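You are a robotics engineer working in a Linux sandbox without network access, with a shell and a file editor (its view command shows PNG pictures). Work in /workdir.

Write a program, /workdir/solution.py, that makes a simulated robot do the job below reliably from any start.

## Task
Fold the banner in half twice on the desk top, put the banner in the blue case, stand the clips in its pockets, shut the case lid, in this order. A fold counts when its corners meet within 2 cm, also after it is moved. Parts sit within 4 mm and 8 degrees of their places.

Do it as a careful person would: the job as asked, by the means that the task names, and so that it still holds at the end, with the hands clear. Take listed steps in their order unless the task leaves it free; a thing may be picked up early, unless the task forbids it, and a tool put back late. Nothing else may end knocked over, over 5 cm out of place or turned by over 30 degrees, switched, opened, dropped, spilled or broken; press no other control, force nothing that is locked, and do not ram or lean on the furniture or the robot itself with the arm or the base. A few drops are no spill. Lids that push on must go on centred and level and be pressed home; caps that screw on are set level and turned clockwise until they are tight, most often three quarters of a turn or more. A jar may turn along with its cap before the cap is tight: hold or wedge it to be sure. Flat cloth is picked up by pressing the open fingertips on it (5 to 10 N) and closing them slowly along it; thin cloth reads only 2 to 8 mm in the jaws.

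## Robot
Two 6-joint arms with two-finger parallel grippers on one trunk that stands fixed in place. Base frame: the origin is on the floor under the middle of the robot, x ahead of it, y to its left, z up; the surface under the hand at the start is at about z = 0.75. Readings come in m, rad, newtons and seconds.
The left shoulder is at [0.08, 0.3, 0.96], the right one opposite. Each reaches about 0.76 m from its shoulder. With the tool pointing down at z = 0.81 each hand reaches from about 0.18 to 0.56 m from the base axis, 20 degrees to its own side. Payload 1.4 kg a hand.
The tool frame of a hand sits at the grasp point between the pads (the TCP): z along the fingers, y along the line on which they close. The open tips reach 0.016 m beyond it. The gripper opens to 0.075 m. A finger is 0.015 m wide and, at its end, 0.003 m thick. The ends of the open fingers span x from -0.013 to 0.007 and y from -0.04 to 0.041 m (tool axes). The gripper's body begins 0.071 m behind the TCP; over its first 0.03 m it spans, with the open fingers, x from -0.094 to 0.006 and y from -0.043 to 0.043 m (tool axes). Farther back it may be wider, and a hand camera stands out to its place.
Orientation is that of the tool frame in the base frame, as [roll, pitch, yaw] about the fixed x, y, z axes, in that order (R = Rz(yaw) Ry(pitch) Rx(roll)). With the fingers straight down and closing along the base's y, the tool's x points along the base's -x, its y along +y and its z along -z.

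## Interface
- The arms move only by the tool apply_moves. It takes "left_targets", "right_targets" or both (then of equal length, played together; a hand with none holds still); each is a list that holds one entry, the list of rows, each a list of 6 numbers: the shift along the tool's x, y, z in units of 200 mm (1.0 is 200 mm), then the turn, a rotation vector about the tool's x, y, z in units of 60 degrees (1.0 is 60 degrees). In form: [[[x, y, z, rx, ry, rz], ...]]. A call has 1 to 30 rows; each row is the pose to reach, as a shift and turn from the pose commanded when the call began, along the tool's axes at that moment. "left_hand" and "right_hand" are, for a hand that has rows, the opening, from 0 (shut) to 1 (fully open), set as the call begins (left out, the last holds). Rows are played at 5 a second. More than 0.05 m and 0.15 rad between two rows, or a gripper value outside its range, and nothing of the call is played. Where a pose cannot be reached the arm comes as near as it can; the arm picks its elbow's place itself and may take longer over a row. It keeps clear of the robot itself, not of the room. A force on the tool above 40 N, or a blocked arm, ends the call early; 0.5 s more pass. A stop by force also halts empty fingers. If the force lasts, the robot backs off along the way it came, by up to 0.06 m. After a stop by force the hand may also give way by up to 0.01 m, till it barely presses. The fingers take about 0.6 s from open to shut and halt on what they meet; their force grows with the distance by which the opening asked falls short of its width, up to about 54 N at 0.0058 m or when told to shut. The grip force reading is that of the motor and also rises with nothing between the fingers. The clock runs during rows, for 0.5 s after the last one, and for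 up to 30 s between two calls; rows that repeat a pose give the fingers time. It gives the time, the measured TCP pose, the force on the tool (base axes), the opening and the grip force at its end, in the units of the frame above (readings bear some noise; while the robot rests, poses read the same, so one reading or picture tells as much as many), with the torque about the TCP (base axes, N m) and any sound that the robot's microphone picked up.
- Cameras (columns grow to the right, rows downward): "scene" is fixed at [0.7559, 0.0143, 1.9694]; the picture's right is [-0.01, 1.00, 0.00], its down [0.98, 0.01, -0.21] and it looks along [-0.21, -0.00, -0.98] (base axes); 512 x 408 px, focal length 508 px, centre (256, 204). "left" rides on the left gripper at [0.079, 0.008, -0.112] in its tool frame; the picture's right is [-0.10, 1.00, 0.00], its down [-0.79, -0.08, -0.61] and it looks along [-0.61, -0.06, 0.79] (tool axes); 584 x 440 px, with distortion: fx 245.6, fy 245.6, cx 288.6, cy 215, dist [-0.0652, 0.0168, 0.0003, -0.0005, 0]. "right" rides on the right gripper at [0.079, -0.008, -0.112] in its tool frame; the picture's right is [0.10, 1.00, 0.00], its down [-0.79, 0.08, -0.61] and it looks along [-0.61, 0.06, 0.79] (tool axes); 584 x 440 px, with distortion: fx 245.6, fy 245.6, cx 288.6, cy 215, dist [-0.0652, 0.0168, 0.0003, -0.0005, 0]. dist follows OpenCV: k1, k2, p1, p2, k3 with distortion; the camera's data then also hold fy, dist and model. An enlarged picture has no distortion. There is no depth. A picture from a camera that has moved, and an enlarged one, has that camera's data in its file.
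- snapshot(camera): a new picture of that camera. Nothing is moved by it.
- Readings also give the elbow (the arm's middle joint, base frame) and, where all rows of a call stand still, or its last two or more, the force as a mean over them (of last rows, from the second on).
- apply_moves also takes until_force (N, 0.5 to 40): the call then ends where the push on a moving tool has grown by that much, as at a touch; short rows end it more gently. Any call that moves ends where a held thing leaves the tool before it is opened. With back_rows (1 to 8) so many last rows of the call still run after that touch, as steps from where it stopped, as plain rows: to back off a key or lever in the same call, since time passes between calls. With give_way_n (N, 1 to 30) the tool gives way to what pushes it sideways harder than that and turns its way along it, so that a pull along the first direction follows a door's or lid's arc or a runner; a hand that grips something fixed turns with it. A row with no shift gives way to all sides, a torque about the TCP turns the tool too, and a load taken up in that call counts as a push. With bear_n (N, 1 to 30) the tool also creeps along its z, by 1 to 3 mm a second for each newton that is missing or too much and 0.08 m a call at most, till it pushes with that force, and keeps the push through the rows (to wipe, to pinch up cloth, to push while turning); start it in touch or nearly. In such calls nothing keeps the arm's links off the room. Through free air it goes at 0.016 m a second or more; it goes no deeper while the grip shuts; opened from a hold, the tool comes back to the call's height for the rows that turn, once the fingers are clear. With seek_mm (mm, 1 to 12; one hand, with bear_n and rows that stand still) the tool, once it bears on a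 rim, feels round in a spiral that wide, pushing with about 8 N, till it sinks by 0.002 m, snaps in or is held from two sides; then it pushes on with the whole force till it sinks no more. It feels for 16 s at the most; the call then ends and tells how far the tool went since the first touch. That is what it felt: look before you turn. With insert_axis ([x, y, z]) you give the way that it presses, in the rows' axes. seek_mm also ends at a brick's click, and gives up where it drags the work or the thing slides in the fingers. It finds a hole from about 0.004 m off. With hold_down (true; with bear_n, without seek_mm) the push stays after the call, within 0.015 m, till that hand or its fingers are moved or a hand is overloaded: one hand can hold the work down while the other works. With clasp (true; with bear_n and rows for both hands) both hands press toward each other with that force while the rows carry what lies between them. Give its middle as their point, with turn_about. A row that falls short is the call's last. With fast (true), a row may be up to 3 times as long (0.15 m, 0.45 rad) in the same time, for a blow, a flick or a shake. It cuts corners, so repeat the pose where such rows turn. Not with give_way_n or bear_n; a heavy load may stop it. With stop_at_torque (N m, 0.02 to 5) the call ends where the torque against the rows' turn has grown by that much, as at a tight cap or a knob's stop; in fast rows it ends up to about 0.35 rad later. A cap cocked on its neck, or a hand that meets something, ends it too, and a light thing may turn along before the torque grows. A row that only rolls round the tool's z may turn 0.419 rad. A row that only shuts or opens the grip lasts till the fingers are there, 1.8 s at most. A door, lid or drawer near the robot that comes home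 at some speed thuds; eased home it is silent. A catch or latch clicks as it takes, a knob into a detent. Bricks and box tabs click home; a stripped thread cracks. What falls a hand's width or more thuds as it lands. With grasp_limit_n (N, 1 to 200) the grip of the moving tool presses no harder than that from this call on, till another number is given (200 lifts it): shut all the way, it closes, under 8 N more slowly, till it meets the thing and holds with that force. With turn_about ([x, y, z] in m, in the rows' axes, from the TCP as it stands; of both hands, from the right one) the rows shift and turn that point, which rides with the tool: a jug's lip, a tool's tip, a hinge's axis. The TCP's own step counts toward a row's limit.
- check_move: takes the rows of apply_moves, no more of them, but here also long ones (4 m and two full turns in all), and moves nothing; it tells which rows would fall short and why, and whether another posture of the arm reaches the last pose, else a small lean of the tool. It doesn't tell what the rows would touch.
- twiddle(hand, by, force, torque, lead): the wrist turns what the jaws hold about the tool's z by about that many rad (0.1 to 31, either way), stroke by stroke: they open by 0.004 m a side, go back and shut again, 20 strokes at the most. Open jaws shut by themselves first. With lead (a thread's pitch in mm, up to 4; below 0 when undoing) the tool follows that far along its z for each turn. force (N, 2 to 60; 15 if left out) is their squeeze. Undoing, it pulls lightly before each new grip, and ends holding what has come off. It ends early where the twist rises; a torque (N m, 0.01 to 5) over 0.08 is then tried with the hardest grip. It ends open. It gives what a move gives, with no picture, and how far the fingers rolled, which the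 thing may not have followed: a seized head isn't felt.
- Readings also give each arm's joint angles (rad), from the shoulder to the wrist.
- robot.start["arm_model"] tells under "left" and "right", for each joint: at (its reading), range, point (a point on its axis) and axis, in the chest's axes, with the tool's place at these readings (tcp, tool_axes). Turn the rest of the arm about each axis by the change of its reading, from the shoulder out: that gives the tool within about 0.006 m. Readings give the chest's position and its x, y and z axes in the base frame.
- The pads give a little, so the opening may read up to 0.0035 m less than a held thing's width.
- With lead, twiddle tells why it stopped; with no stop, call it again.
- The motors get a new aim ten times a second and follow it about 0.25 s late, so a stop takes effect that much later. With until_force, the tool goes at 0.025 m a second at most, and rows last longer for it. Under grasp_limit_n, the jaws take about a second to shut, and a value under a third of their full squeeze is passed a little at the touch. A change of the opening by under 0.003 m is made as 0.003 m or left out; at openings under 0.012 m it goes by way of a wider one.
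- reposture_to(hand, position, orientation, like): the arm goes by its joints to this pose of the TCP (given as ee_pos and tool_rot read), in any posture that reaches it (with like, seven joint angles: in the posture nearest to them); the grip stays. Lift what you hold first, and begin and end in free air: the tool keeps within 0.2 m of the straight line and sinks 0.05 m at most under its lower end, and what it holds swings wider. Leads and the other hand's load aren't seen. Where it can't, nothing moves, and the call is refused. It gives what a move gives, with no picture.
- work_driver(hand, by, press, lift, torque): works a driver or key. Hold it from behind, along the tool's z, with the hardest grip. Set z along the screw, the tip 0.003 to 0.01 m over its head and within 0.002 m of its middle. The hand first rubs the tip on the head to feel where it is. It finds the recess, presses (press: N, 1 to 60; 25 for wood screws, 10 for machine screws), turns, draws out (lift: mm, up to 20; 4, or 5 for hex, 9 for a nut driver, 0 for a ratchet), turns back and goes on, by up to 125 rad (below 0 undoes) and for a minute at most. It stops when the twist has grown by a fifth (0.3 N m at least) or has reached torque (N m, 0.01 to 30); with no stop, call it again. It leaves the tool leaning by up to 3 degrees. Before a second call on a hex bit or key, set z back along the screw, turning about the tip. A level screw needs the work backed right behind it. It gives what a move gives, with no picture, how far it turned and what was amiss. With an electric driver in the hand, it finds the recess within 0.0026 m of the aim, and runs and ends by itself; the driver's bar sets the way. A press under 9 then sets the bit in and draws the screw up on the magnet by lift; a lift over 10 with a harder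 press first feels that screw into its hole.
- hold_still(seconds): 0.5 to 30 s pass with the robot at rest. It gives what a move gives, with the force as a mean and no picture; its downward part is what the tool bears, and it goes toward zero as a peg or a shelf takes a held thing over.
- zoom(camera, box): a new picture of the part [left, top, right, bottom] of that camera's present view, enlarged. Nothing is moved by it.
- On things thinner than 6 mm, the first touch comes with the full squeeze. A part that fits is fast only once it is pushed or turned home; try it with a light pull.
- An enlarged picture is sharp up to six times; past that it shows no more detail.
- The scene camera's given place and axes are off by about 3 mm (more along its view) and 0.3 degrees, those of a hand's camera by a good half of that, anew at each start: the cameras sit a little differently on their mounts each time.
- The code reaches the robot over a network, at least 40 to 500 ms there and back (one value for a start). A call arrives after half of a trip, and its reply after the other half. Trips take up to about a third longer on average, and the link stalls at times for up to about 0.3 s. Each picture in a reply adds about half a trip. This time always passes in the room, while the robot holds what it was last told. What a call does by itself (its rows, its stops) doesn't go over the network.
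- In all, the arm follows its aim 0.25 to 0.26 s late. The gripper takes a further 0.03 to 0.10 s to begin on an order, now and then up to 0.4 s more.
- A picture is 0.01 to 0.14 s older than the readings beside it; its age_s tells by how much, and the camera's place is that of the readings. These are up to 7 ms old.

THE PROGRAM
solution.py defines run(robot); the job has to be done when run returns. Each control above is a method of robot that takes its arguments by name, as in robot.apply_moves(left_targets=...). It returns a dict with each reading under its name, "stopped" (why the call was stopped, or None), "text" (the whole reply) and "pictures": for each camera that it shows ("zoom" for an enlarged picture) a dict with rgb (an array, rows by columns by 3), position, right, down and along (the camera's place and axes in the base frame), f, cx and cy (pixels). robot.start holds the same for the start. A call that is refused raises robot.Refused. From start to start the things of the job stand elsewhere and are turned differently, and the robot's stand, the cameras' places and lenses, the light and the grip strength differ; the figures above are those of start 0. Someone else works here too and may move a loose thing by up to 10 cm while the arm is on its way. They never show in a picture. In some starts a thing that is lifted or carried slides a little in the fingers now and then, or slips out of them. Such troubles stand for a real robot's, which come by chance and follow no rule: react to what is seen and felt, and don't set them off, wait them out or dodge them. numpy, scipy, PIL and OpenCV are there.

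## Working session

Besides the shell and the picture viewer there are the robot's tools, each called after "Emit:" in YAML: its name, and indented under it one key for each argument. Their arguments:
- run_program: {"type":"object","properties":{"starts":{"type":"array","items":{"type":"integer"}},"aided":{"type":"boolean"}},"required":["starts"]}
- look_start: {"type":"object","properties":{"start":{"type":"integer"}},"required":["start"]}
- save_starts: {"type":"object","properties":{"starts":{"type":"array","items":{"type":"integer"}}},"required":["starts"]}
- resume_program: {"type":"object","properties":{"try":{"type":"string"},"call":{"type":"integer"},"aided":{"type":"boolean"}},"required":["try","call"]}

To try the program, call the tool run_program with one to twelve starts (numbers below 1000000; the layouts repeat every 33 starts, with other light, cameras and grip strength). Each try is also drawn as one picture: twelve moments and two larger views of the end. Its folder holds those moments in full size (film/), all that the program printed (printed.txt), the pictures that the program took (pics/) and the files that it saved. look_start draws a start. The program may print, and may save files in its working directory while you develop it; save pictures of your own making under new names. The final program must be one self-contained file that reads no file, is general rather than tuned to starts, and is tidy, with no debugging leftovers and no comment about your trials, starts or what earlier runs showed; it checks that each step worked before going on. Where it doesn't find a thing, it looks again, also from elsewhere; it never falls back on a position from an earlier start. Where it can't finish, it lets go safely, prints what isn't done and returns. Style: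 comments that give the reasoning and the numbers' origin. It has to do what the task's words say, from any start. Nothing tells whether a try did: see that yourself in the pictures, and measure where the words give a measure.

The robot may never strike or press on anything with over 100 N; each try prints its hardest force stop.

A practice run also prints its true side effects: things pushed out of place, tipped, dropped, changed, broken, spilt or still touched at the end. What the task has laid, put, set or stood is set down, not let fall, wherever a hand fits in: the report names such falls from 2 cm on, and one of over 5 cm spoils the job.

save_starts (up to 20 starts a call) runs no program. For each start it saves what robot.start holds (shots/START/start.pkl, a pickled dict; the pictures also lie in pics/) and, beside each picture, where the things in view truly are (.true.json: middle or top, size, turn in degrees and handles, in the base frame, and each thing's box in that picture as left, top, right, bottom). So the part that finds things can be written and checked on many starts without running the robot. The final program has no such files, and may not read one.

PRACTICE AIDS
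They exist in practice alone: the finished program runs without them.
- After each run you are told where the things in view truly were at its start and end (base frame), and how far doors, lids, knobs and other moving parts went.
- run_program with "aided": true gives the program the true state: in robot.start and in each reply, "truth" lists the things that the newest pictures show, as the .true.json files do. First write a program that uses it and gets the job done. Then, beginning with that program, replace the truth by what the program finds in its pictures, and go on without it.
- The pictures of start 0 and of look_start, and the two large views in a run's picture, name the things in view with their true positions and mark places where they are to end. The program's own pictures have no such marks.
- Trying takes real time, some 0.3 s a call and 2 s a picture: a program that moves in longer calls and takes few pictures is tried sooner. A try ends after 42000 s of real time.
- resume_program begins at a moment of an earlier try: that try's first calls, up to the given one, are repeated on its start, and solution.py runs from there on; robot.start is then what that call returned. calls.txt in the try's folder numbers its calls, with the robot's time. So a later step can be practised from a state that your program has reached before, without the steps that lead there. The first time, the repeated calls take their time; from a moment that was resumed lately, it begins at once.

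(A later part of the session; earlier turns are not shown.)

```bash
cd /workdir; cat src/50_cloth.py src/55_spread.py
```

```text
# ---------------------------------------------------------------------------------------------
# Handling cloth
# ---------------------------------------------------------------------------------------------

PINCH_DEPTH = 0.02  # the arm gives about 0.4 N for each millimetre, so this presses with some 8 N
LAYER = 0.002  # what each layer adds to a stack's height
HANG_BACK = 0.065  # the banner hangs this far before the place to which its lower edge is drawn
# Kinds of pinch: the angle from a tip's inward direction at which the fingers best close, the widest such angle, and what
# a radian off the best costs. Closing along an edge leaves a corner least creased.
ROUGH = (0.0, 1.4, 1.0)
SPIKE = (np.pi / 2, 1.6, 1.5)
EDGEWISE = (np.pi / 4, 1.0, 3.3)
SCOOP = (0.0, 0.1, 0.0)
# Openings: a small pinch takes no other layer of a heap along, a larger one more surely raises a loop from flat cloth.
ON_HEAP, ON_TIP, ON_FLAT, ON_PACKET = 0.04, 0.048, 0.055, 0.07


class Pinch:
    """A way for a hand to pinch the cloth at a tip of its outline.

    One fingertip stands on the cloth, the other on the desk just outside it. The hand follows inward as they close,
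    so the first stays where it is and the second pushes all layers up between them.
    Closing across a tip, the hand stays where it is.
    """

    def __init__(self, hand, tip, yaw, tilt, opening, stack):
        self.hand, self.tip, self.yaw, self.tilt, self.opening, self.stack = hand, tip, yaw, tilt, opening, stack
        closing = across(heading(yaw))
        self.closing = closing if closing @ tip.inward >= 0 else -closing
        straight = self.closing @ tip.inward
        self.scoop = min(1.0, np.sqrt(2) * straight)
        # The fingers' middle keeps 16 mm inside an edge along which they close, the outer one 7 mm outside the one it pushes.
        aside = min(0.016 / np.sin(tip.angle / 2), 0.024) * (tip.inward - straight * self.closing)
        self.inset = self.scoop * (opening / 2 - 0.007) * self.closing + aside
        self.sweep = self.scoop * opening / 2 * self.closing
        self.cost, self.slip = 0.0, np.zeros(2)

    @property
    def anchor(self):
        """The place on the cloth that the fingertips hold."""
        return self.tip.place + self.inset + self.sweep + self.slip

    def keep_behind(self, edge):
        """Move in so that no finger goes over the desk's edge, where it would catch. Returns by how much."""
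        short = max(0.0, edge + 0.015 + abs(self.closing[0]) * self.opening / 2 - self.tip.place[0] - self.inset[0])
        self.inset = self.inset + [short, 0]
        return short

    def pose(self, rise, shift=(0, 0), shut=0.0):
        """The pose with the fingertips this far above the desk, once the fingers have shut by that share."""
        # The inner fingertip stands higher by the stack, so that the outer one stays on the desk under all layers.
        lean = self.scoop * self.stack / max(self.opening * (1 - shut), 0.02)
        axes = turn(np.append(-across(self.closing), 0) * lean) @ tool(self.yaw, self.tilt)
        return at(self.tip.place + self.inset + shift + shut * self.sweep, rise) - TIP * axes[:, 2], axes


class Lane:
    """A strip of the desk along which the banner is drawn out; its trailing edge comes to rest at the origin."""

    def __init__(self, origin, slant, cost=0.0):
        self.origin, self.slant, self.cost = np.array(origin), slant, cost
        self.ahead, self.left = heading(slant), across(heading(slant))

    @classmethod
    def behind(cls, tips):
        """The lane that starts at an end of the banner, given as its left and right tip."""
        return cls((tips[0].place + tips[1].place) / 2, bearing(tips[0].place - tips[1].place) - np.pi / 2)

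    def point(self, ahead, left=0.0):
        return self.origin + ahead * self.ahead + left * self.left

    def local(self, way):
        return np.array([way @ self.ahead, way @ self.left])

    def corner(self, ahead, left):
        """The corner there of a rectangle that lies in the lane from its origin on."""
        return Tip.square(self.point(ahead, left), (-1 if ahead else 1) * self.ahead - np.sign(left) * self.left)


class Grasp:
    """Both hands holding the banner: their axes in a lane along x, how far left of its middle each is, the cloth's drop.

    For the banner to hang level, a hand that holds it nearer to its end has to be higher by its lift.
    """

    def __init__(self, axes, lefts, drop, lifts=None):
        self.axes, self.lefts, self.drop, self.lifts = axes, lefts, drop, lifts or dict.fromkeys(HANDS, 0.0)

    @classmethod
    def of(cls, pinches, length):
        """The grasp that keeps these pinches as they are to the cloth, which is this long behind their tips."""
        end = Lane.behind([p.tip for p in pinches])
        holds = {p.hand: end.local(p.anchor - end.origin) for p in pinches}
        inset = np.mean([ahead for ahead, _ in holds.values()])
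        return cls({p.hand: tool(p.yaw - end.slant, p.tilt) for p in pinches},
                   {hand: left - 0.001 * SIDE[hand] for hand, (_, left) in holds.items()},
                   length - inset, {hand: inset - ahead for hand, (ahead, _) in holds.items()})

    @property
    def span(self):
        return self.lefts["left"] - self.lefts["right"]

    def turned(self, slant):
        return {hand: yawed(slant) @ axes for hand, axes in self.axes.items()}

    def poses(self, lane, ahead, height):
        hanging = np.clip(height / 0.1 - 0.5, 0, 1)
        return both_at({hand: at(lane.point(ahead, left), height + hanging * self.lifts[hand]) for hand, left in self.lefts.items()},
                       self.turned(lane.slant))

    def grazing(self):
        """Ahead and height from the hang on: the lower edge grazes the desk, so it trails instead of tucking under."""
        return [(-HANG_BACK, self.drop + 0.03), (-0.015, self.drop - 0.02), (0.125, self.drop - 0.1)]


class ClothPlanner(Crew):
    """Chooses pinches and lanes that the arms can manage. Costs count roughly in radians of awkwardness."""

    def pinch_choices(self, hand, tip, opening, kind=None, layers=1):
        """The pinches that the arm can make at a tip, best first. A narrow tip is simply taken between the fingers."""
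        best, widest, price = kind or (ROUGH if tip.angle > np.radians(50) else SPIKE)
        out, choices = outward(hand, tip.place), []
        askews = [askew for askew in np.arange(-7, 9) * np.pi / 16 if abs(askew) < widest]
        for askew, side in product(askews, (-1, 1)):
            yaw, off = out + wrap(bearing(tip.inward) + askew + side * np.pi / 2 - out), abs(askew) - best
            for tilt in (0, 0.15, 0.3, 0.45, 0.6, 0.75, -0.2, -0.4) if abs(yaw - out) < JOINT_HIGH[5] else ():
                pinch = Pinch(hand, tip, yaw, tilt, opening, layers * LAYER)
                pinch.cost = price * abs(off) + 0.2 * abs(yaw - out) + 2 * abs(tilt) + 40 * pinch.keep_behind(self.edge)
                if self.can_make(pinch):
                    choices.append(pinch)
        return sorted(choices, key=lambda pinch: pinch.cost)

    def can_make(self, pinch):
        hand, down = pinch.hand, pinch.pose(0)
        return (all(joint_room(hand, *pose) > 0.08 for pose in (pinch.pose(-0.015, shut=1), pinch.pose(0.04), down))
                and off_trunk(hand, pinch.pose(-PINCH_DEPTH)) > TRUNK_ROOM - 0.005 and self.case.clearance(hand, down) > 0.01
                and off_desk(hand, down) > 0.008
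                and min(self.case.clearance(hand, pose, walls=False) for pose in (down, pinch.pose(0.1))) > 0.03)

    def pairs(self, tips, *how):
        """The two hands' pinches at these tips that leave room between the arms, best first, one for each pair of yaws."""
        choices, yaws = [self.pinch_choices(hand, tip, *how) for hand, tip in zip(HANDS, tips)], set()
        for pair in sorted(product(*choices), key=pinching_cost)[:1500]:
            if (pair[0].yaw, pair[1].yaw) not in yaws and all(
                    between_arms({p.hand: p.pose(rise, shut=shut) for p in pair}) > ARM_ROOM for rise, shut in ((0, 1), (0.05, 0))):
                yaws.add((pair[0].yaw, pair[1].yaw))
                yield pair

    def best_pair(self, ends, *how):
        """The best pinches at any of these pairs of tips, or None."""
        return min((pair for tips in ends for pair in islice(self.pairs(tips, *how), 1)), key=pinching_cost, default=None)

    def lanes(self, widths, depth, slants):
        """Lanes between the case and the row of clips for a cloth with this near and far width and this depth."""
        beside, lanes = self.case.place[1] + CASE_HALF, []
        for slant in slants:
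            spots = np.array([Lane([0, 0], slant).point(ahead, side * width / 2) for ahead, width in zip((0, depth), widths) for side in (1, -1)])
            for apart in np.arange(0.04, max(0.59 - np.ptp(spots[:, 1]), 0.05), 0.03):
                # Nearer to the robot than 0.3 m, the hands' cameras would meet its beam.
                origin = [max(self.edge + 0.06, 0.3), beside + apart] - spots.min(0)
                lanes.append(Lane(origin, slant, 12 * max(0.0, 0.1 - apart) + 0.2 * abs(slant)))
        return sorted(lanes, key=lambda lane: lane.cost)

    def strain(self, grasp, lane, ahead, height):
        """What a station costs: much where room is lacking, and a little where the hands have to leave the grasp's axes."""
        poses = grasp.poses(lane, ahead, height)
        lacks, bent = [ARM_ROOM - between_arms(poses)], 0.0
        for hand, axes in grasp.turned(lane.slant).items():
            pose = poses[hand]
            lacks += [TRUNK_ROOM - off_trunk(hand, pose), 0.012 - off_desk(hand, pose), 0.1 * (0.05 - joint_room(hand, *pose)),
                      0.03 - self.case.clearance(hand, pose, walls=False), 0.015 - self.case.clearance(hand, pose)]
            bent += norm(turn_between(pose[1], axes))
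        return 200 * np.maximum(lacks, 0).sum() + bent * (1.5 if height < 0.03 else 0.2)

    def best_lane(self, grasp, lanes, stations, onward, least=np.inf):
        """The cheapest lane, or None if none costs under least, and its cost; onward tells that of the next step there."""
        best = None
        for lane in lanes:
            cost = lane.cost
            for station in stations:
                cost += self.strain(grasp, lane, *station) if cost < least else 0
            cost += onward(lane) if cost < least else 0
            if cost < least:
                best, least = lane, cost
        return best, least


def pinching_cost(pinches):
    return sum(pinch.cost for pinch in pinches) if pinches else 10.0


class ClothHands(ClothPlanner):
    """The moves that spreading, folding and stowing have in common."""

    def holds(self, hand, least=0.0004):
        """Shut on nothing the jaws read up to 1 mm, mostly 0; a layer adds about 0.8 mm."""
        return least < self.arms.gap(hand) < 0.025

    def look(self):
        self.park()
        views = map(self.eyes.banner, chain([None], self.other_views()))
        view = next((view for view in views if view.found), None)
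        if view is None:
            raise Trouble("the banner is not to be seen on the desk")
        dbg_view(view, self)
        return view

    def pinch(self, pinches, flat=False):
        """Make these pinches; one that comes up empty is made once more, larger. Returns whether all hold.

        On flat cloth the hand's own camera finds the corner anew.
        """
        arms, open_hands = self.arms, list(pinches)
        if self.travel({p.hand: p.pose(0.04) for p in pinches}, {p.hand: p.opening for p in pinches}, 0.12, wait=1):
            return False
        for _ in range(2):
            for p in open_hands if flat else ():
                corner = self.eyes.banner_near(p.hand, p.tip.place, p.stack).corner(p.tip, 0.025)
                dbg_corner(p.tip, corner, p.hand)
                p.tip = corner or p.tip
            if self._press_and_close(open_hands):
                return False
            open_hands = [p for p in open_hands if not self.holds(p.hand, 0.0011)]
            if not open_hands:
                return True
            for p in open_hands:
                vars(p).update(vars(Pinch(p.hand, p.tip, p.yaw, p.tilt, min(p.opening + 0.015, FULL_GAP), p.stack)))
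                p.inset = p.inset + (0 if flat else 0.012) * p.tip.inward
                p.keep_behind(self.edge)
            arms.grip({p.hand: p.opening for p in open_hands})
            arms.follow({p.hand: [p.pose(0.04)] for p in open_hands}, 0.1, wait=1)
        return False

    def _press_and_close(self, pinches):
        """Returns why it was stopped, if it was."""
        arms = self.arms
        stopped = arms.follow({p.hand: [p.pose(0.012)] for p in pinches}, 0.1, wait=1)
        # Going on the same way, the joints keep the same lag, so what is off here can be taken out on the way down.
        shifts = {p.hand: (p.pose(0.012)[0] - arms.pose(p.hand)[0])[:2] for p in pinches}
        stopped = stopped or arms.follow({p.hand: [p.pose(-PINCH_DEPTH, shifts[p.hand])] for p in pinches}, 0.07)
        if stopped:
            return stopped
        for p in pinches:
            p.slip = (arms.pose(p.hand)[0] - p.pose(0)[0])[:2]
        dbg_pinch(self, pinches, 'press')
        for share in (1 / 3, 2 / 3, 1):
            stopped = stopped or arms.play({p.hand: [p.pose(-PINCH_DEPTH, shifts[p.hand], share)] for p in pinches},
                                           {p.hand: p.opening * (1 - share) for p in pinches}, grasp_limit_n=30)
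            # Cloth that shifts between closing fingers is reported as lost; whether it is shows in the end.
            stopped = None if "left the tool" in (stopped or "") else stopped
        dbg_pinch(self, pinches, 'shut')
        arms.follow({p.hand: [p.pose(0.025, shut=1)] for p in pinches}, 0.12, {p.hand: 0 for p in pinches}, wait=1,
                    despite=("left the tool", "arm was blocked"))
        dbg_pinch(self, pinches, 'up')
        return stopped

    def release(self, ways, opening=0.06):
        """Open the fingers, each hand going its way meanwhile so that the pinched loop can unroll there, and lift them."""
        arms, starts = self.arms, dict(self.arms.aim)
        for share in (0.5, 1):
            # Where the closing line slopes, the hand rises by what the lower finger would sink.
            shifts = {hand: share * opening / 2 * np.append(way, abs(starts[hand][1][2, 1])) for hand, way in ways.items()}
            arms.play({hand: [within_reach(hand, (starts[hand][0] + shift, starts[hand][1]))] for hand, shift in shifts.items()},
                      dict.fromkeys(ways, share * opening), despite=("left the tool", "arm was blocked"))
        arms.follow({hand: [raised(arms.aim[hand], 0.05)] for hand in ways}, 0.1)

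    def let_go(self):
        """Set down what the hands hold, in the middle of the free desk if it hangs from them, and draw them back."""
        arms = self.arms
        holding = [hand for hand in HANDS if self.holds(hand)]
        if any(fingertips(arms.pose(hand))[2] > DESK_Z + 0.045 for hand in holding):
            self.park([hand for hand in HANDS if hand not in holding])
            lane = Lane([max(self.edge + 0.1, 0.32), self.case.place[1] + 0.38], 0.0)
            height = max(arms.aim[hand][0][2] for hand in holding) - DESK_Z
            grasp = Grasp(dict.fromkeys(HANDS, POINTING_DOWN), {hand: 0.11 * SIDE[hand] for hand in HANDS}, height)
            path = [grasp.poses(lane, 0.12 * (1 - share), share * height + 0.015) for share in (0.8, 0.4, 0)]
            arms.follow({hand: [poses[hand] for poses in path] for hand in holding}, 0.2)
        shut = [hand for hand in HANDS if arms.gap(hand) < 0.025 and stride(arms.aim[hand], PARKED[hand]) > 0.01]
        if shut:
            arms.grip(dict.fromkeys(shut, 0.04))
        self.park()

    def carry(self, stations, speed=0.2, **options):
        """Both hands through a list of pairs of poses. Returns whether both still hold."""
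        stopped = self.arms.follow({hand: [station[hand] for station in stations] for hand in HANDS}, speed, **options)
        return not stopped and all(map(self.holds, HANDS))

    def span(self):
        return norm(fingertips(self.arms.pose("left")) - fingertips(self.arms.pose("right")))

    def hang(self, grasp, lane):
        """Lift what both hands hold off the desk, turning the pair to face along the lane. Returns whether they hold."""
        starts = [fingertips(self.arms.aim[hand]) for hand in HANDS]
        middle, slant = (starts[0] + starts[1]) / 2, wrap(bearing(starts[0] - starts[1]) - np.pi / 2)
        goal = at(lane.point(-HANG_BACK, np.mean(list(grasp.lefts.values()))), grasp.drop + 0.06)
        spans = [norm((starts[0] - starts[1])[:2]), grasp.span]
        before = {hand: yawed(-slant) @ self.arms.aim[hand][1] for hand in HANDS}
        stations = []
        for share in np.linspace(0, 1, 7)[1:]:
            # The pair turns before it is high, where the forearms would be in each other's way.
            turned = min(1.0, 1.5 * share)
            way = Lane((middle + (goal - middle) * share)[:2], slant + (lane.slant - slant) * turned)
            axes = {hand: turn(turn_between(before[hand], grasp.axes[hand]) * turned) @ before[hand] for hand in HANDS}
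            lefts = {hand: SIDE[hand] * np.interp(share, [0, 1], spans) / 2 for hand in HANDS}
            stations.append(Grasp(axes, lefts, 0, grasp.lifts).poses(way, 0, middle[2] - DESK_Z + (goal[2] - middle[2]) * share**0.8))
        return self.carry(stations, 0.25)

    def shake(self, swings):
        """A few jerks make layers that cling to each other fall open."""
        rows = {hand: [within_reach(hand, (self.arms.aim[hand][0] + swing * share, self.arms.aim[hand][1]))
                       for share in (1, 1, 0, 0, 1, 1, 0, 0, 1, 0)] for hand, swing in swings.items()}
        return not self.arms.play(rows, wait=6) and all(map(self.holds, swings))

    def shake_out(self, lane):
        return self.shake({hand: np.append(0.05 * lane.ahead - 0.005 * SIDE[hand] * lane.left, -0.03) for hand in HANDS})
# ---------------------------------------------------------------------------------------------
# Spreading the banner out
# ---------------------------------------------------------------------------------------------

DIAGONAL = np.hypot(LONG, SHORT)
GRIP_INSET = 0.03  # a roughly pinched corner is held about this far in
DROPS = {SHORT: LONG - GRIP_INSET, LONG: SHORT - GRIP_INSET, DIAGONAL: LONG * SHORT / DIAGONAL}
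SLANTS = np.arange(-0.9, 0.61, 0.15)
APEX_ASIDE = (LONG**2 - SHORT**2) / (2 * DIAGONAL)  # of the free corners from the diagonal's middle


def length_held(span):
    """Which of the banner's lengths lies between hands that have it taut this far apart."""
    return min(DROPS, key=lambda length: abs(length - 2 * GRIP_INSET - span))


def trailing_corner(lane, span):
    """Where the corner comes to rest that is a short side from the right hand's, when the banner is laid by a longer length."""
    return lane.corner(0, -APEX_ASIDE if length_held(span) == DIAGONAL else -LONG / 2)


class Spreader(ClothHands):
    """Opens the heap out: by a corner, then by the diagonal, then by a short side.

    Each time the banner is hung and laid down again, the part that hung lowest trails behind, smooth and easy to take.
    """

    def take_any(self, view):
        """Pinch the tip that is most like a corner. Returns the hand that holds it, or None."""
        def unlikeness(tip):
            return tip.angle - 5 * norm(tip.place - view.middle)

        tips = sorted(view.tips, key=unlikeness)[:4] + [view.tip_toward([-1, side]) for side in (-1, 0, 1)]
        choices = [choice for tip, hand in product(tips, HANDS) for choice in self.pinch_choices(hand, tip, ON_HEAP)[:1]]
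        # A tip that has been tried in vain gives way to another.
        pinch = min(choices, default=None, key=lambda choice: unlikeness(choice.tip) + 0.3 * choice.cost + 0.3 * (choice.hand == "right")
                    + sum(norm(choice.tip.place - place) < 0.03 for place in self.tried))
        if pinch is None:
            raise Trouble("the banner is out of reach")
        self.tried.append(pinch.tip.place)
        return pinch.hand if self.pinch([pinch]) else None

    def take_trailing(self, hand, expected, height):
        """Look from above for the tip that trails about there, and pinch it while the other hand keeps its hold."""
        arms, other = self.arms, self.arms.aim[OTHER[hand]]
        above = at(np.maximum(expected.place, [0.31, -1]), height)
        hovers = [upright(hand, above, outward(hand, above) + twist) for twist in (0, 0.4, -0.4, 0.8, -0.8)]
        hover = max(hovers, key=lambda pose: round(min(between_arms({hand: pose, OTHER[hand]: other}), 2 * ARM_ROOM), 2))
        if self.travel({hand: hover}, {hand: FULL_GAP}, 0.12, wait=2):
            return False
        view = self.eyes.banner_near(hand, expected.place, LAYER, 0.22)
        dbg_view(view, self)
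        tip = view.found and view.tip_toward(-expected.inward)
        if not (tip and view.seen[tip.index]):
            view = self.eyes.banner()
            dbg_view(view, self)
            tip = view.found and view.tip_toward(-expected.inward)
        if not tip:
            return False
        log('trailing', hand[0], 'exp', mm(expected.place), 'off', mm(tip.place - expected.place), 'from holder', mm(norm(tip.place - other[0][:2])))
        choices = [choice for choice in self.pinch_choices(hand, tip, ON_TIP)[:40] if all(
            between_arms({hand: choice.pose(rise), OTHER[hand]: other}) > ARM_ROOM for rise in (0, 0.1))]
        return bool(choices) and self.pinch(choices[:1])

    def take_tail(self, holder):
        """Hung by any point, the banner's lowest point is a corner: lay that down sideways for the other hand to take."""
        arms, way = self.arms, np.array([0.0, SIDE[holder]])
        # Clear of the case, and where one hand can hold it high and the other reach it.
        beside = self.case.place[1]
        y = max(beside + 0.19, -0.13) if holder == "left" else np.clip(beside + 0.4, 0.03, 0.22)
        place = np.array([max(self.edge + 0.12, 0.36), y])

        def station(point, height, lean=0.0):
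            # Leaning the way it goes, the hand leaves room over the tail.
            axes = turn(np.append(across(way), 0) * lean) @ tool(outward(holder, point))
            return fingertips_at(holder, at(point, height), axes)

        midway = (fingertips(arms.aim[holder])[:2] + place + 0.1 * way) / 2
        if arms.go(holder, station(midway, 0.3), station(place, 0.52), speed=0.3, wait=2):
            return False
        if not self.shake({holder: np.append(0.05 * way, -0.06)}):
            return False
        dbg_hung(self, 'single', holder)
        path = [station(place + along * way, height, lean) for along, height, lean in ((0.1, 0.42, 0), (0.26, 0.28, 0.3), (0.38, 0.2, 0.6))]
        if arms.go(holder, *path, speed=0.3) or not self.holds(holder):
            return False
        return self.take_trailing(OTHER[holder], Tip.square(place + 0.04 * way, way), 0.2)

    def take_diagonal(self, view):
        """Each hand in turn takes the lowest corner, till the two hold opposite ones. Returns the grasp, or None."""
        holder = self.take_any(view)
        for least in (0.41, 0.41, 0.39, 0.0):
            grasp = holder and self.take_tail(holder) and self.stretch(DIAGONAL)
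            if not grasp or grasp.span > least:
                return grasp
            self.arms.grip({holder: 0.05})
            self.park([holder])
            holder = OTHER[holder]

    def stretch(self, least):
        """Lift the banner with both hands and draw it taut; least is the shortest length that they should hold.

        Returns the grasp, or None.
        """
        arms = self.arms
        slant = bearing(arms.aim["left"][0] - arms.aim["right"][0]) - np.pi / 2
        # Hands that point nearly along their arms take least room; a twisted grip does no harm at this stage.
        axes = {hand: tool(np.clip(wrap(yaw_of(arms.aim[hand][1]) - slant) + 0.4 * SIDE[hand], -0.7, 0.7) - 0.4 * SIDE[hand])
                for hand in HANDS}

        def grasp(span, held):
            return Grasp(axes, {hand: SIDE[hand] * span / 2 for hand in HANDS}, DROPS[held])

        span = max(least - 0.17, 0.17)
        lane = Lane([max(self.edge + 0.07, 0.3), max(self.case.place[1] + 0.37, 0.0)], 0.0)
        if not self.hang(grasp(span, least), lane):
            return None
        # The arms are soft: where the hands no longer follow, the cloth is taut.
        lags = []
        while span < DIAGONAL and span - self.span() < 0.022:
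            span += 0.025
            if not self.carry([grasp(span, least).poses(lane, -HANG_BACK, DROPS[least] + 0.06)], 0.1):
                return None
            lags.append(span - self.span())
        span = self.span() - 0.008
        log('taut', mm(span), 'lags', mm(lags)); dbg_hung(self, 'taut')
        taut = grasp(span, length_held(span))
        return taut if self.carry([taut.poses(lane, -HANG_BACK, taut.drop + 0.07)]) else None

    def lay(self, grasp):
        """Shake the banner and lay it down away from the robot. Returns the lane, or None."""
        def onward(lane):
            if held == SHORT:
                return pinching_cost(self.best_pair([[lane.corner(0, side * SHORT / 2) for side in (1, -1)]], ON_FLAT, EDGEWISE))
            return pinching_cost(self.pinch_choices("left", trailing_corner(lane, grasp.span), ON_TIP)[:1])

        held, far = length_held(grasp.span), min(grasp.drop, 0.26)
        stations = grasp.grazing() + [(far, max(grasp.drop - far - 0.01, 0.02)), (far, 0.012)]
        lanes = self.lanes((2 * APEX_ASIDE if held == DIAGONAL else held, held), far, SLANTS)
        lane, cost = self.best_lane(grasp, lanes, [stations[-1], stations[0]], onward)
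        log('lane', mm(lane.origin), round(lane.slant, 2), 'cost', round(cost, 1))
        if not (self.carry([grasp.poses(lane, -HANG_BACK, grasp.drop + 0.07)]) and self.shake_out(lane)):
            return None
        dbg_hung(self, 'shaken')
        return lane if self.carry([grasp.poses(lane, *station) for station in stations], 0.17) else None

    def lay_by_short_side(self, grasp):
        """The right hand keeps its corner and the left takes the one next to it. Returns the lane, or None."""
        for _ in range(3):
            lane = grasp and self.lay(grasp)
            if not lane:
                break
            if length_held(grasp.span) == SHORT:
                self.release(dict.fromkeys(HANDS, 0.6 * lane.ahead), 0.05)
                return lane
            self.release({"left": 0.6 * lane.ahead}, 0.05)
            corner = Tip.square(trailing_corner(lane, grasp.span).place, unit(lane.ahead + 0.5 * lane.left))
            grasp = self.take_trailing("left", corner, 0.17) and self.stretch(SHORT)
        return None

    @staticmethod
    def clean_edge(view, lane):
        """The trailing edge's two corners if they are square, a short side apart and joined by a straight outline, or None."""
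        edge = Lane.behind([view.tip_toward(side * lane.left - lane.ahead) for side in (1, -1)])
        corners = [view.corner(edge.corner(0, side * SHORT / 2), 0.03) for side in (1, -1)]
        if None in corners:
            return None
        bends = np.abs((view.stretch(corners[0].index, corners[1].index) - corners[0].place) @ edge.ahead).max()
        off = norm(corners[0].place - corners[1].place) - SHORT
        log('edge', mm(corners[0].place), mm(corners[1].place), 'off', mm(off), 'bends', mm(bends), 'missing', mm([c.missing for c in corners]))
        return corners if -0.025 < off < 0.012 and bends < 0.015 and max(corner.missing for corner in corners) < 0.009 else None

    def spread(self, rounds, make_room):
        """Returns the two near corners once a short side lies smooth there, or None."""
        lane, repeats, self.tried = None, 0, []
        for done in range(rounds + 1):
            if lane is None:
                make_room()
            view, pair = self.look(), None
            corners = lane and self.clean_edge(view, lane)
            if corners or done == rounds:
                return corners
            if lane and repeats < 2:
                near = [view.tip_toward(0.5 * side * lane.left - lane.ahead) for side in (1, -1)]
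                pair = self.best_pair([near], ON_TIP) if 0.22 < norm(near[0].place - near[1].place) < 0.43 else None
            repeats = repeats + 1 if pair else 0
            log('ROUND', 'edge' if pair else 'diagonal')
            lane = self.lay_by_short_side((self.pinch(pair) and self.stretch(SHORT)) if pair else self.take_diagonal(view)) or None
            self.let_go()
```

```bash
cd /workdir; cat src/60_fold.py src/65_stow.py dev/e19.py dev/dbg.py
```

```text
# ---------------------------------------------------------------------------------------------
# Folding
# ---------------------------------------------------------------------------------------------


def strip_ends(lane):
    """The two ends of the once folded banner in a lane, each as the left and the right hand's tip."""
    return [(lane.corner(0, -SHORT / 2), lane.corner(LONG / 2, -SHORT / 2)), (lane.corner(LONG / 2, SHORT / 2), lane.corner(0, SHORT / 2))]


def folding_stations(grasp, length):
    """Ahead and height: out till the lower half lies on the desk, and back to where the cameras see its corners."""
    half = length / 2
    return grasp.grazing() + [(half - 0.015, grasp.drop - half - 0.005), (0.62 * half + 0.015, 0.55 * half), (length - grasp.drop + 0.05, 0.055)]


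class Folder(Spreader):
    """Each fold: take an end by its corners, hang the banner, lay its lower half down, and bring the end back onto it."""

    def plan_fold(self, ends, length, layers, slants, onward):
        """The best pinches at one of these ends and the lane to fold in, or None."""
        lanes = self.lanes([norm(ends[0][0].place - ends[0][1].place)] * 2, length / 2, slants)
        best, least, onward = None, np.inf, lru_cache(None)(onward)
        for pinches in sorted((pair for tips in ends for pair in islice(self.pairs(tips, ON_FLAT, EDGEWISE, layers), 12)), key=pinching_cost):
            grasp = Grasp.of(pinches, length)
            stations = folding_stations(grasp, length)
            # A hand that faces back along the lane has its gripper between its camera and the lower corner.
            own = pinching_cost(pinches) + sum(abs(yaw_of(axes)) > 2 for axes in grasp.axes.values())**2
            lane, cost = self.best_lane(grasp, lanes, [(length - grasp.drop, 0.01), stations[3], stations[0]], onward, least - own)
            if lane:
                best, least = (pinches, lane), cost + own
        log('plan', best and ([(mm(p.tip.place), round(np.degrees(p.yaw)), p.tilt) for p in best[0]], mm(best[1].origin), round(best[1].slant, 2)), round(least, 1))
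        return best

    def fold(self, ends, length, layers, slants, onward):
        """Fold the banner, which is this long, by one of these ends. Returns the lane in which it then lies, or None."""
        pinches, lane = self.plan_fold(ends, length, layers, slants, onward) or (None, None)
        if pinches is None or not self.pinch(pinches, flat=True):
            return None
        held, grasp = Lane.behind([p.tip for p in pinches]), Grasp.of(pinches, length)
        width, stations = norm(pinches[0].tip.place - pinches[1].tip.place), folding_stations(grasp, length)
        if not self.hang(grasp, lane):
            return None
        for attempt in range(3):
            if attempt and not self.carry([grasp.poses(lane, 0.1, 0.6 * grasp.drop), grasp.poses(lane, -HANG_BACK, grasp.drop + 0.07)]):
                return None
            if not (self.shake_out(lane) if attempt or layers == 1 else self.carry([self.arms.aim], wait=4)):
                return None
            dbg_hung(self, 'hang')
            if not self.carry([grasp.poses(lane, *station) for station in stations], [0.15] * 4 + [0.12] * 2):
                return None
            corners = self.lower_corners(grasp, lane, stations[-1], width, layers)
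            if corners:
                break
        else:
            self.carry([grasp.poses(lane, 0.1, 0.015)])
            return None
        end = Lane.behind(corners)
        turning = yawed(end.slant - held.slant)[:2, :2]
        places = {p.hand: corner.place + turning @ (p.anchor - p.tip.place) for p, corner in zip(pinches, corners)}

        def over(short, height):
            return both_at({hand: at(place + short * end.ahead, height) for hand, place in places.items()}, grasp.turned(end.slant))

        if not self.carry([over(0.012, 0.028), over(0, 0.005 + 2 * layers * LAYER)], 0.06):
            return None
        self.arms.settle(HANDS, 0.0025, 2)
        dbg_release(self, 'down', end, places)
        self.release({p.hand: -turning @ p.closing for p in pinches})
        dbg_release(self, 'open', end, places)
        return end

    def lower_corners(self, grasp, lane, station, width, layers):
        """The trailing edge's corners as the hands' cameras see them, or None if one is tucked under or isn't found."""
        for shift in (0, -0.025, 0.025):
            if shift and not self.carry([grasp.poses(lane, station[0] + shift, station[1])], 0.1):
                return None
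            views = [self.eyes.banner_near(hand, lane.origin, layers * LAYER, width / 2 + 0.12) for hand in HANDS]
            edge = lane
            for within in (0.07, 0.025):
                # Best is a hand's own picture, in which the errors of its arm drop out.
                sightings = [[view.corner(edge.corner(0, side * width / 2), within) for view in views[::side]] for side in (1, -1)]
                corners = [own or other for own, other in sightings]
                if None in corners:
                    break
                edge = Lane.behind(corners)
            for hand, corner in zip(HANDS, corners): dbg_corner(lane.corner(0, SIDE[hand] * width / 2), corner, hand)
            if None not in corners:
                whole = abs(norm(corners[0].place - corners[1].place) - width) < 0.018
                return corners if whole and max(corner.missing for corner in corners) < 0.01 else None
        return None

    def ease_of_second_fold(self, lane):
        return pinching_cost(self.best_pair(strip_ends(lane), ON_FLAT, EDGEWISE, 2))

    def rectangle(self, view, lane, depth, width):
        """The lane of a rectangle of about this size that the outline shows, and its corners by their (ahead, left) signs."""
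        tips = {(ahead, side): view.tip_toward((2 * ahead - 1) * lane.ahead + side * lane.left) for ahead in (0, 1) for side in (1, -1)}
        edge = Lane.behind([tips[0, 1], tips[0, -1]])
        corners = {(ahead, side): view.corner(Tip(tip.place, edge.corner(ahead * depth, side * width / 2).edges), 0.03)
                   for (ahead, side), tip in tips.items()}
        log('rectangle', round(edge.slant, 2), [c and (mm(edge.local(c.place - edge.origin)), mm(c.missing)) for c in corners.values()])
        return edge, corners

    def fold_once(self, corners):
        """Short side onto short side. Returns the strip's ends if the corners meet, else None."""
        lane = self.fold([corners], LONG, 1, SLANTS, self.ease_of_second_fold)
        self.let_go()
        if lane is None:
            return None
        lane, corners = self.rectangle(self.look(), lane, LONG / 2, SHORT)
        if not dbg_fold(self, 1, lane): return None
        ends = [(corners[0, -1], corners[1, -1]), (corners[1, 1], corners[0, 1])]
        return [tips for tips in ends if None not in tips]

    def packet_pinch(self, tip):
        """The right hand's best pinch at the middle of the packet's side, with the packet to the fingers' left, or None."""
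        return next((p for p in self.pinch_choices("right", tip, ON_PACKET, SCOOP, 4) if p.closing @ across(heading(p.yaw)) > 0), None)

    def fold_again(self, ends):
        """One end of the strip onto the other. Returns the packet's lane if the corners meet, else None."""
        def onward(lane):
            pinch = self.packet_pinch(Tip.side(lane.point(SHORT / 4, -LONG / 4), lane.left))
            return pinching_cost(pinch and [pinch])

        lane = self.fold(ends, SHORT, 2, np.arange(-1.5, 1.51, 0.25), onward)
        self.let_go()
        if lane is None:
            return None
        view = self.look()
        lane, corners = self.rectangle(view, lane, SHORT / 2, LONG / 2)
        if not dbg_fold(self, 2, lane): return None
        return view, lane
# ---------------------------------------------------------------------------------------------
# Putting the banner in the case
# ---------------------------------------------------------------------------------------------

BAY_X = (DIVIDER_X[1] + CASE_INSIDE) / 2  # the middle of the banner's part of the case


class Stower(Folder):
    """Takes the packet by the middle of a short side, all layers together, and draws it into the case."""

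    def stow(self, view, lane):
        self.locate_case()
        arms, case = self.arms, self.case
        box = cv2.boxPoints(cv2.minAreaRect(view.line.astype(np.float32))).astype(float)
        box = box[np.argsort(box @ lane.left)]
        side, length = box[:2].mean(0), norm(box[2:].mean(0) - box[:2].mean(0))
        inward = unit(box[2:].mean(0) - side)
        side = view.line[np.argmin(np.abs((view.line - side) @ across(inward)) + 0.1 * (view.line - side) @ inward)]
        length = (box[2:].mean(0) - side) @ inward
        pinch = self.packet_pinch(Tip.side(side, inward))
        log('STOW', mm(side), mm(length), round(bearing(inward) - np.pi / 2, 2), pinch and pinch.tilt)
        if pinch is None or not self.pinch([pinch]):
            return False
        dbg_hung(self, 'lifted')
        behind = length - (pinch.anchor - side) @ inward
        rest = length / 2 - behind

        def station(y, height, lean=0.2):
            axes = yawed(case.yaw) @ turn([lean, 0, 0]) @ tool(0, 0.25)
            return fingertips_at("right", case.point([BAY_X, y, height]), axes)

        if self.variant:
            lifted = fingertips_at("right", at(pinch.anchor + 0.04 * inward, behind + 0.05), arms.aim["right"][1])
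            path = [lifted, station(0.19, behind + 0.08, 0), station(0.115, behind + 0.06, 0),
                    station(0.105, behind + 0.01, 0), station(0.06, behind - 0.03), station(rest + 0.02, 0.05)]
        else:
            start = case.local(at(pinch.anchor, 0))[1]
            path = [station(max(start - 0.04, 0.19), 0.08), station(0.14, 0.095), station(0.08, 0.09), station(0.02, 0.065), station(rest - 0.01, 0.055)]
        for part in (path[:3], path[3:]):
            if arms.go("right", *part, speed=0.1, wait=1) or not self.holds("right"):
                return False
            dbg_hung(self, 'over'); self.eyes.from_hand("right")
        arms.go("right", station(rest, CASE_FLOOR + 0.012), speed=0.05)
        dbg_release(self, 'down', Lane([0, 0], 0), None)
        self.release({"right": -0.8 * across(heading(case.yaw))})
        dbg_release(self, 'open', Lane([0, 0], 0), None)
        self.park()
        return self.stowed()

    def stowed(self):
        """Whether the banner lies within the walls and clear of the pockets."""
        eyes = self.eyes
        self.locate_case()
        low, high = self.case.place - 0.2, self.case.place + [0.2, 0.3]
        view = BannerView(eyes.desk(low, high), low, high, 0.015)
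        dbg_view(view, self)
        if not view.found:
            return False
        local = self.case.local(np.column_stack([view.line, np.zeros(len(view.line))]))
        log('STOWED x', mm([local[:, 0].min(), local[:, 0].max()]), 'y', mm([local[:, 1].min(), local[:, 1].max()]))
        dbg_fold(self, 3, Lane([0, 0], 0))
        return local[:, 0].min() > DIVIDER_X[0] - 0.003 and np.abs(local[:, :2]).max() < CASE_HALF
def main(robot):
    CAP[0]=470
    n=which(robot); a,e=begin(robot)
    clips,cloth=ClipHands(a,e),Stower(a,e)
    cloth.variant=n%2
    for attempt in range(3):
        flat=cloth.spread(5,clips.clear_lane)
        if not flat: break
        checkpoint('flat',a,e)
        ends=cloth.fold_once(flat)
        packet=ends and cloth.fold_again(ends)
        if packet:
            ok=cloth.stow(*packet); log('STOW RESULT',ok)
            if a.state['time']<340:
                CAP[0]=a.state['time']+250; cloth.let_go(); clips.stand_clips(); tclips(robot); checkpoint('clips',a,e); LidHand(a,e).shut_lid(); log('ALL DONE')
            break
        if a.state['time']>360: break
    cloth.let_go()
import time as _time, pickle as _pickle
_T0=_time.time()
_A=[None]
def log(*x):
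    t=_A[0].state['time'] if _A[0] else 0
    with open('log.txt','a') as f: print(f"[{t}|{_time.time()-_T0:.0f}]",*x,file=f)
def thing(r,name): return [t for t in r.get('truth',[]) if t['name']==name]
def show(a,tag,hands=HANDS):
    _A[0]=a
    for h in hands:
        p,R=a.pose(h)
        log(tag,h[0],p.round(3),'err',np.round((p-a.aim[h][0])*1000).astype(int),np.round(np.degrees(turn_between(a.aim[h][1],R))).astype(int),'F',a.state[h+'_force'],'gap',a.gap(h),(a.state['stopped'] or '')[:90])
def mm(v): return str(np.round(np.asarray(v)*1000).astype(int).tolist()).replace(' ','')
def corners(r):
    t=thing(r,'banner')
    return np.array(t[0]['own_corners']) if t else None
def ban(r,tag=''):
    t=thing(r,'banner')
    if t:
        C=np.array(t[0]['own_corners'])
        log('  ban',tag,mm(C-[0,0,.75]),t[0].get('lies_open'),mm(t[0]['top_z']-.75),mm([norm(C[i]-C[(i+1)%4]) for i in range(4)])); return C
def hung(s,tag,hand='left'):
    s.eyes.robot.snapshot(camera='scene'); C=corners(s.eyes.robot.last)
    if C is not None and tag in('single','taut'): log('  ',tag,[mm(np.linalg.norm(C-fingertips(s.arms.pose(h)),axis=1)/10) for h in ([hand] if tag=='single' else HANDS)])
    elif C is not None: log('  ',tag,mm((C-s.arms.pose(hand)[0])/10),mm([norm(C[i]-C[(i+1)%4]) for i in range(4)]))
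def proj0(c,p):
    d=np.array(p)-c['position']; z=d@c['along']
    return np.array([c['cx']+c['f']*(d@c['right'])/z,c['cy']+c['f']*(d@c['down'])/z])
def zoom_at(robot,c,p,half):
    u=proj0(c,p); r=half*c['f']/((np.array(p)-c['position'])@c['along'])
    box=[max(0,int(u[0]-r)),max(0,int(u[1]-r)),min(512,int(u[0]+r)),min(408,int(u[1]+r))]
    return robot.zoom(camera='scene',box=box)
def lean(hand,p,yaw=None,tmin=0.0,room=0.2):
    o=outward(hand,p)
    for t in np.arange(tmin,1.5,0.05):
        R=tool(o if yaw is None else yaw,t,o)
        if joint_room(hand,np.array(p),R)>room: return np.array(p),R
    log('unreachable',hand,p); return np.array(p),tool(o if yaw is None else yaw,0.6,o)
import re as _re
CAP=[400]
class TimeUp(BaseException): pass
class Spy:
    "keeps the truth of the last picture"
    def __init__(s,r): s.r=r; s.start=r.start; s.last=r.start; s.Refused=r.Refused; s.n=0; s.t=0; s.ex=''
    def __getattr__(s,k):
        f=getattr(s.r,k)
        def g(*a,**kw):
            out=f(*a,**kw); s.n+=1
            s.t=out.get('time',getattr(s,'t',0))
            if out.get('pictures'): s.last=out
            if out.get('stopped'): log('STOP',out['stopped'].split(';')[0].replace('stopped in ','').replace('the force on the tool passed its limit at','FORCE')[:70],*([] if 'left the tool' in out['stopped'] else [(out[h+'_ee_pos'],out[h+'_force'],np.round(out[h+'_joint angles'],2).tolist(),len(kw.get(h+'_targets',[[]])[0]),np.round(kw.get(h+'_targets',[[[0]]])[0][-1],2).tolist()) for h in HANDS if h+' hand' in out['stopped']]))
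            if k not in('snapshot','zoom'):
                ex=[l for l in out.get('text','').splitlines() if l.strip() and not _re.match(r'(time|left_|right_|chest|stopped)',l) and 'stopped in row' not in l and 'joints allow' not in l and 'stops so far' not in l]
                if ex and ' '.join(ex)!=getattr(s,'ex',''): s.ex=' '.join(ex); log('TEXT',s.n,s.ex[:330])
            if s.t>CAP[0]: raise TimeUp()
            return out
        return g
def run(robot):
    import traceback
    try: main(Spy(robot))
    except TimeUp: log('TIME UP')
    except Exception: log(traceback.format_exc()[-900:])
_N=[0]
def save_view(v,label=''):
    im=np.ascontiguousarray(v.camera.sample(v.camera.rgb,v.chart.points)[...,::-1])
    px=lambda p:tuple(int(round(x)) for x in ((p-v.chart.low)/v.chart.cell)[::-1])
    if v.found:
        for p in v.line[::3]: cv2.circle(im,px(p),0,(0,255,0),-1)
        for t in v.tips:
            col=(0,255,255)
            for e in t.edges: cv2.line(im,px(t.place),px(t.place+e*0.02),col,1)
            cv2.putText(im,f'{np.degrees(t.angle):.0f}',px(t.place-0.016*t.inward),0,0.6,col,2)
    cv2.putText(im,label+f' A={v.area:.3f}',(3,im.shape[0]-8),0,0.7,(255,255,255),2)
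    _N[0]+=1; cv2.imwrite(f'view{_N[0]:02d}.jpg',im)
CK={}
def checkpoint(tag,a,e,extra=None):
    A={k:v for k,v in vars(a).items() if k!='robot'}; A['state']={k:v for k,v in a.state.items() if k not in('pictures','truth')}
    E={k:v for k,v in vars(e).items() if k not in('robot','arms','overview','case','first_case')}
    ov=dict(vars(e.overview)); ov['rgb']=e.overview.rgb.shape
    _pickle.dump(dict(n=a.robot.n,A=A,E=E,ov=ov,case=vars(e.case),first=vars(e.first_case),extra=extra,t=a.robot.t),open(f'ck_{tag}.pkl','wb'))
    log('checkpoint',tag,a.robot.n)
def restore(robot):
    import base64
    cks=[_pickle.loads(base64.b64decode(v)) for v in CK.values()]
    c=min(cks,key=lambda c:abs(c['t']-robot.start['time'])); log('restored',c['n'],c['t'],robot.start['time'])
    def mk(cls,d): o=cls.__new__(cls); vars(o).update(d); return o
    a=mk(Arms,c['A']); a.robot=robot; e=mk(Eyes,c['E']); e.robot,e.arms=robot,a
    e.overview=mk(Camera,c['ov']); e.overview.rgb=np.zeros(c['ov']['rgb'],np.uint8); e.case=mk(Case,c['case']); e.first_case=mk(Case,c['first'])
    robot.n=c['n']; _A[0]=a; robot.extra=c['extra']
    return a,e
def begin(robot):
    if CK and robot.start.get('time',1)>0: return restore(robot)
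    a=Arms(robot); _A[0]=a; e=Eyes(robot,a)
    a.follow({k:[(a.aim[k][0]+[0,0,0.04],a.aim[k][1]),PARKED[k]] for k in HANDS},speed=0.4)
    Crew(a,e).locate_case(); calibrate(e); checkpoint('cal',a,e)
    return a,e
def start_no():
    import os,re
    return os.getcwd()
def which(robot):
    "layout number from the truth"
    b=thing(robot.start,'banner')[0]['own_corners'][0]
    return min(LAYOUTS,key=lambda k:norm(np.array(LAYOUTS[k])-b))
def tclips(robot): log('  true',[(t['centre'],t['yaw'],t['tilt']) for t in robot.last.get('truth',[]) if 'clip' in t['name'] or t['name']=='blue case'])
LAYOUTS={0: [0.41, 0.13, 0.774], 1: [0.371, 0.095, 0.752], 2: [0.264, 0.204, 0.766], 3: [0.355, 0.111, 0.76], 4: [0.384, 0.037, 0.776], 5: [0.43, -0.028, 0.779], 6: [0.461, 0.215, 0.751], 7: [0.455, 0.172, 0.764], 8: [0.339, 0.218, 0.768], 9: [0.455, 0.103, 0.768], 10: [0.451, 0.269, 0.766], 11: [0.374, 0.198, 0.764], 12: [0.416, 0.285, 0.763], 13: [0.463, 0.358, 0.768], 14: [0.434, 0.213, 0.751], 15: [0.409, 0.361, 0.765], 16: [0.43, -0.039, 0.76], 17: [0.359, 0.042, 0.765], 18: [0.434, 0.183, 0.754], 19: [0.412, 0.157, 0.77], 20: [0.351, 0.272, 0.754], 21: [0.394, 0.184, 0.766], 22: [0.449, 0.252, 0.764], 23: [0.359, 0.181, 0.765], 24: [0.354, 0.311, 0.776], 25: [0.341, 0.253, 0.765], 26: [0.44, 0.336, 0.768], 27: [0.438, 0.376, 0.759], 28: [0.355, 0.179, 0.762], 29: [0.404, -0.034, 0.76], 30: [0.4, 0.203, 0.773], 31: [0.424, 0.162, 0.751], 32: [0.388, 0.235, 0.758]}
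def dbg_view(v,s): save_view(v); ban(s.eyes.robot.last)
def dbg_hung(s,*a): hung(s,*a)
_V={}
def dbg_near(v,hand): _V[hand]=v
def dbg_corner(ex,c,hand):
    v=_V[hand]
    log('  corner',hand[0],'exp',mm(ex.place),'got',c and (mm(c.place-ex.place),mm(c.missing)))
    im=np.ascontiguousarray(v.camera.sample(v.camera.rgb,v.chart.points)[...,::-1])
    px=lambda p:tuple(int(round(x)) for x in ((p-v.chart.low)/v.chart.cell)[::-1])
    if v.found:
        for p in v.line[v.seen][::3]: cv2.circle(im,px(p),0,(0,255,0),-1)
    cv2.circle(im,px(ex.place),2,(255,255,0),-1)
    if c: cv2.circle(im,px(c.place),2,(0,0,255),-1)
    _N[0]+=1; cv2.imwrite(f'corner{_N[0]:02d}.jpg',im)
def dbg_pinch(s,ps,tag):
    a=s.arms
    for p in ps:
        q,R=a.pose(p.hand); t=fingertips((q,R))-fingertips(p.pose(0))
        p.note=(getattr(p,'note','') if tag!='press' else '')+f" {tag} {1000*t[:2]@p.closing:.0f},{1000*t[:2]@across(p.closing):.0f},{1000*t[2]:.0f}"
        if tag=='up': log('pinch',p.hand[0],mm(p.tip.place),f'ang {np.degrees(p.tip.angle):.0f} yaw {np.degrees(p.yaw):.0f} tilt {p.tilt:.1f} askew {np.degrees(np.arccos(min(1,p.closing@p.tip.inward))):.0f}',p.note,'gap',a.gap(p.hand))
        if tag=='up': s.eyes.robot.snapshot(camera=p.hand)
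def inlane(C,lane): return mm([[*lane.local(c[:2]-lane.origin),c[2]-.75] for c in C])
def dbg_release(s,tag,lane,places):
    a=s.arms
    for h in HANDS:
        if stride(a.aim[h],PARKED[h])>.01: s.eyes.robot.snapshot(camera=h)
    C=corners(s.eyes.robot.last)
    if tag=='down': log('  tips',[(inlane([fingertips(a.pose(h))],lane),places and mm(lane.local(fingertips(a.pose(h))[:2]-places[h])),round(np.degrees(yaw_of(a.pose(h)[1])-lane.slant)),round(float(np.arccos(-a.pose(h)[1][2,2])),2)) for h in HANDS])
    if C is not None: log('  ',tag,inlane(C,lane))
def dbg_fold(s,n,lane):
    C=corners(s.eyes.robot.last)
    if C is None: return True
    if n==1:
        i=np.argsort(C[:,:2]@lane.left); e=[]
        for k in (i[2:],i[:2]):
            k=k[np.argsort(C[k,2])]; e.append(C[k[1]]-C[k[0]])
        worst=max(map(norm,e)); log('FOLD1 true',mm(worst),'top-bottom l,r',[mm([*lane.local(x[:2]),x[2]]) for x in e],inlane(C,lane))
    else:
        worst=max(norm(p-q) for p in C for q in C); log('FOLD%d true'%n,mm(worst),inlane(C,lane))
    checkpoint(f'fold{n}',s.arms,s.eyes,(lane.origin,lane.slant))
    return worst<(.045 if n==1 else .06)
def dbg_pocket(s,pocket):
    T=s.eyes.robot.last.get('truth',[]); c=[t for t in T if t['name']=='blue case']
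    cl=[t for t in T if 'clip' in t['name']]
    if cl:
        q=s.arms.pose('right')[0]; t=min(cl,key=lambda t:norm(np.array(t['centre'])-q))
        o=np.array(c[0]['centre'][:2]) if c else s.case.place
        log('    true',mm(np.array(t['centre'])-[o[0]+POCKET_X,o[1]+pocket,.769]),t['yaw'],t['tilt'],c and (c[0]['centre'][:2],c[0]['yaw']),'F',s.arms.state['right_force'])
def dbg_steps(s,pocket,steps):
    if not getattr(s,'stepwise',False): yield steps; return
    for part in (steps[:2],steps[2:3],steps[3:4],steps[4:]):
        yield part
        if part[-1] is not steps[-1]: s.eyes.robot.snapshot(camera='right'); dbg_pocket(s,pocket)
def dbg_lid(s,tag,shift):
    s.eyes.robot.snapshot(camera='right'); a=s.arms
    log('lid',tag,'shift',mm(shift),'err',mm(a.pose('right')[0]-a.aim['right'][0]),'gap',a.gap('right'),a.state['right_force'],[(t['name'],t.get('now'),t.get('centre')) for t in s.eyes.robot.last.get('truth',[]) if t['name'] in('case lid','blue case')])
def dbg_seated(s,pocket):
    cam=s.eyes.from_hand('right'); case=s.eyes.case_from('right',cam); dbg_pocket(s,pocket)
    if case: seated_in(cam,*case,pocket)
```

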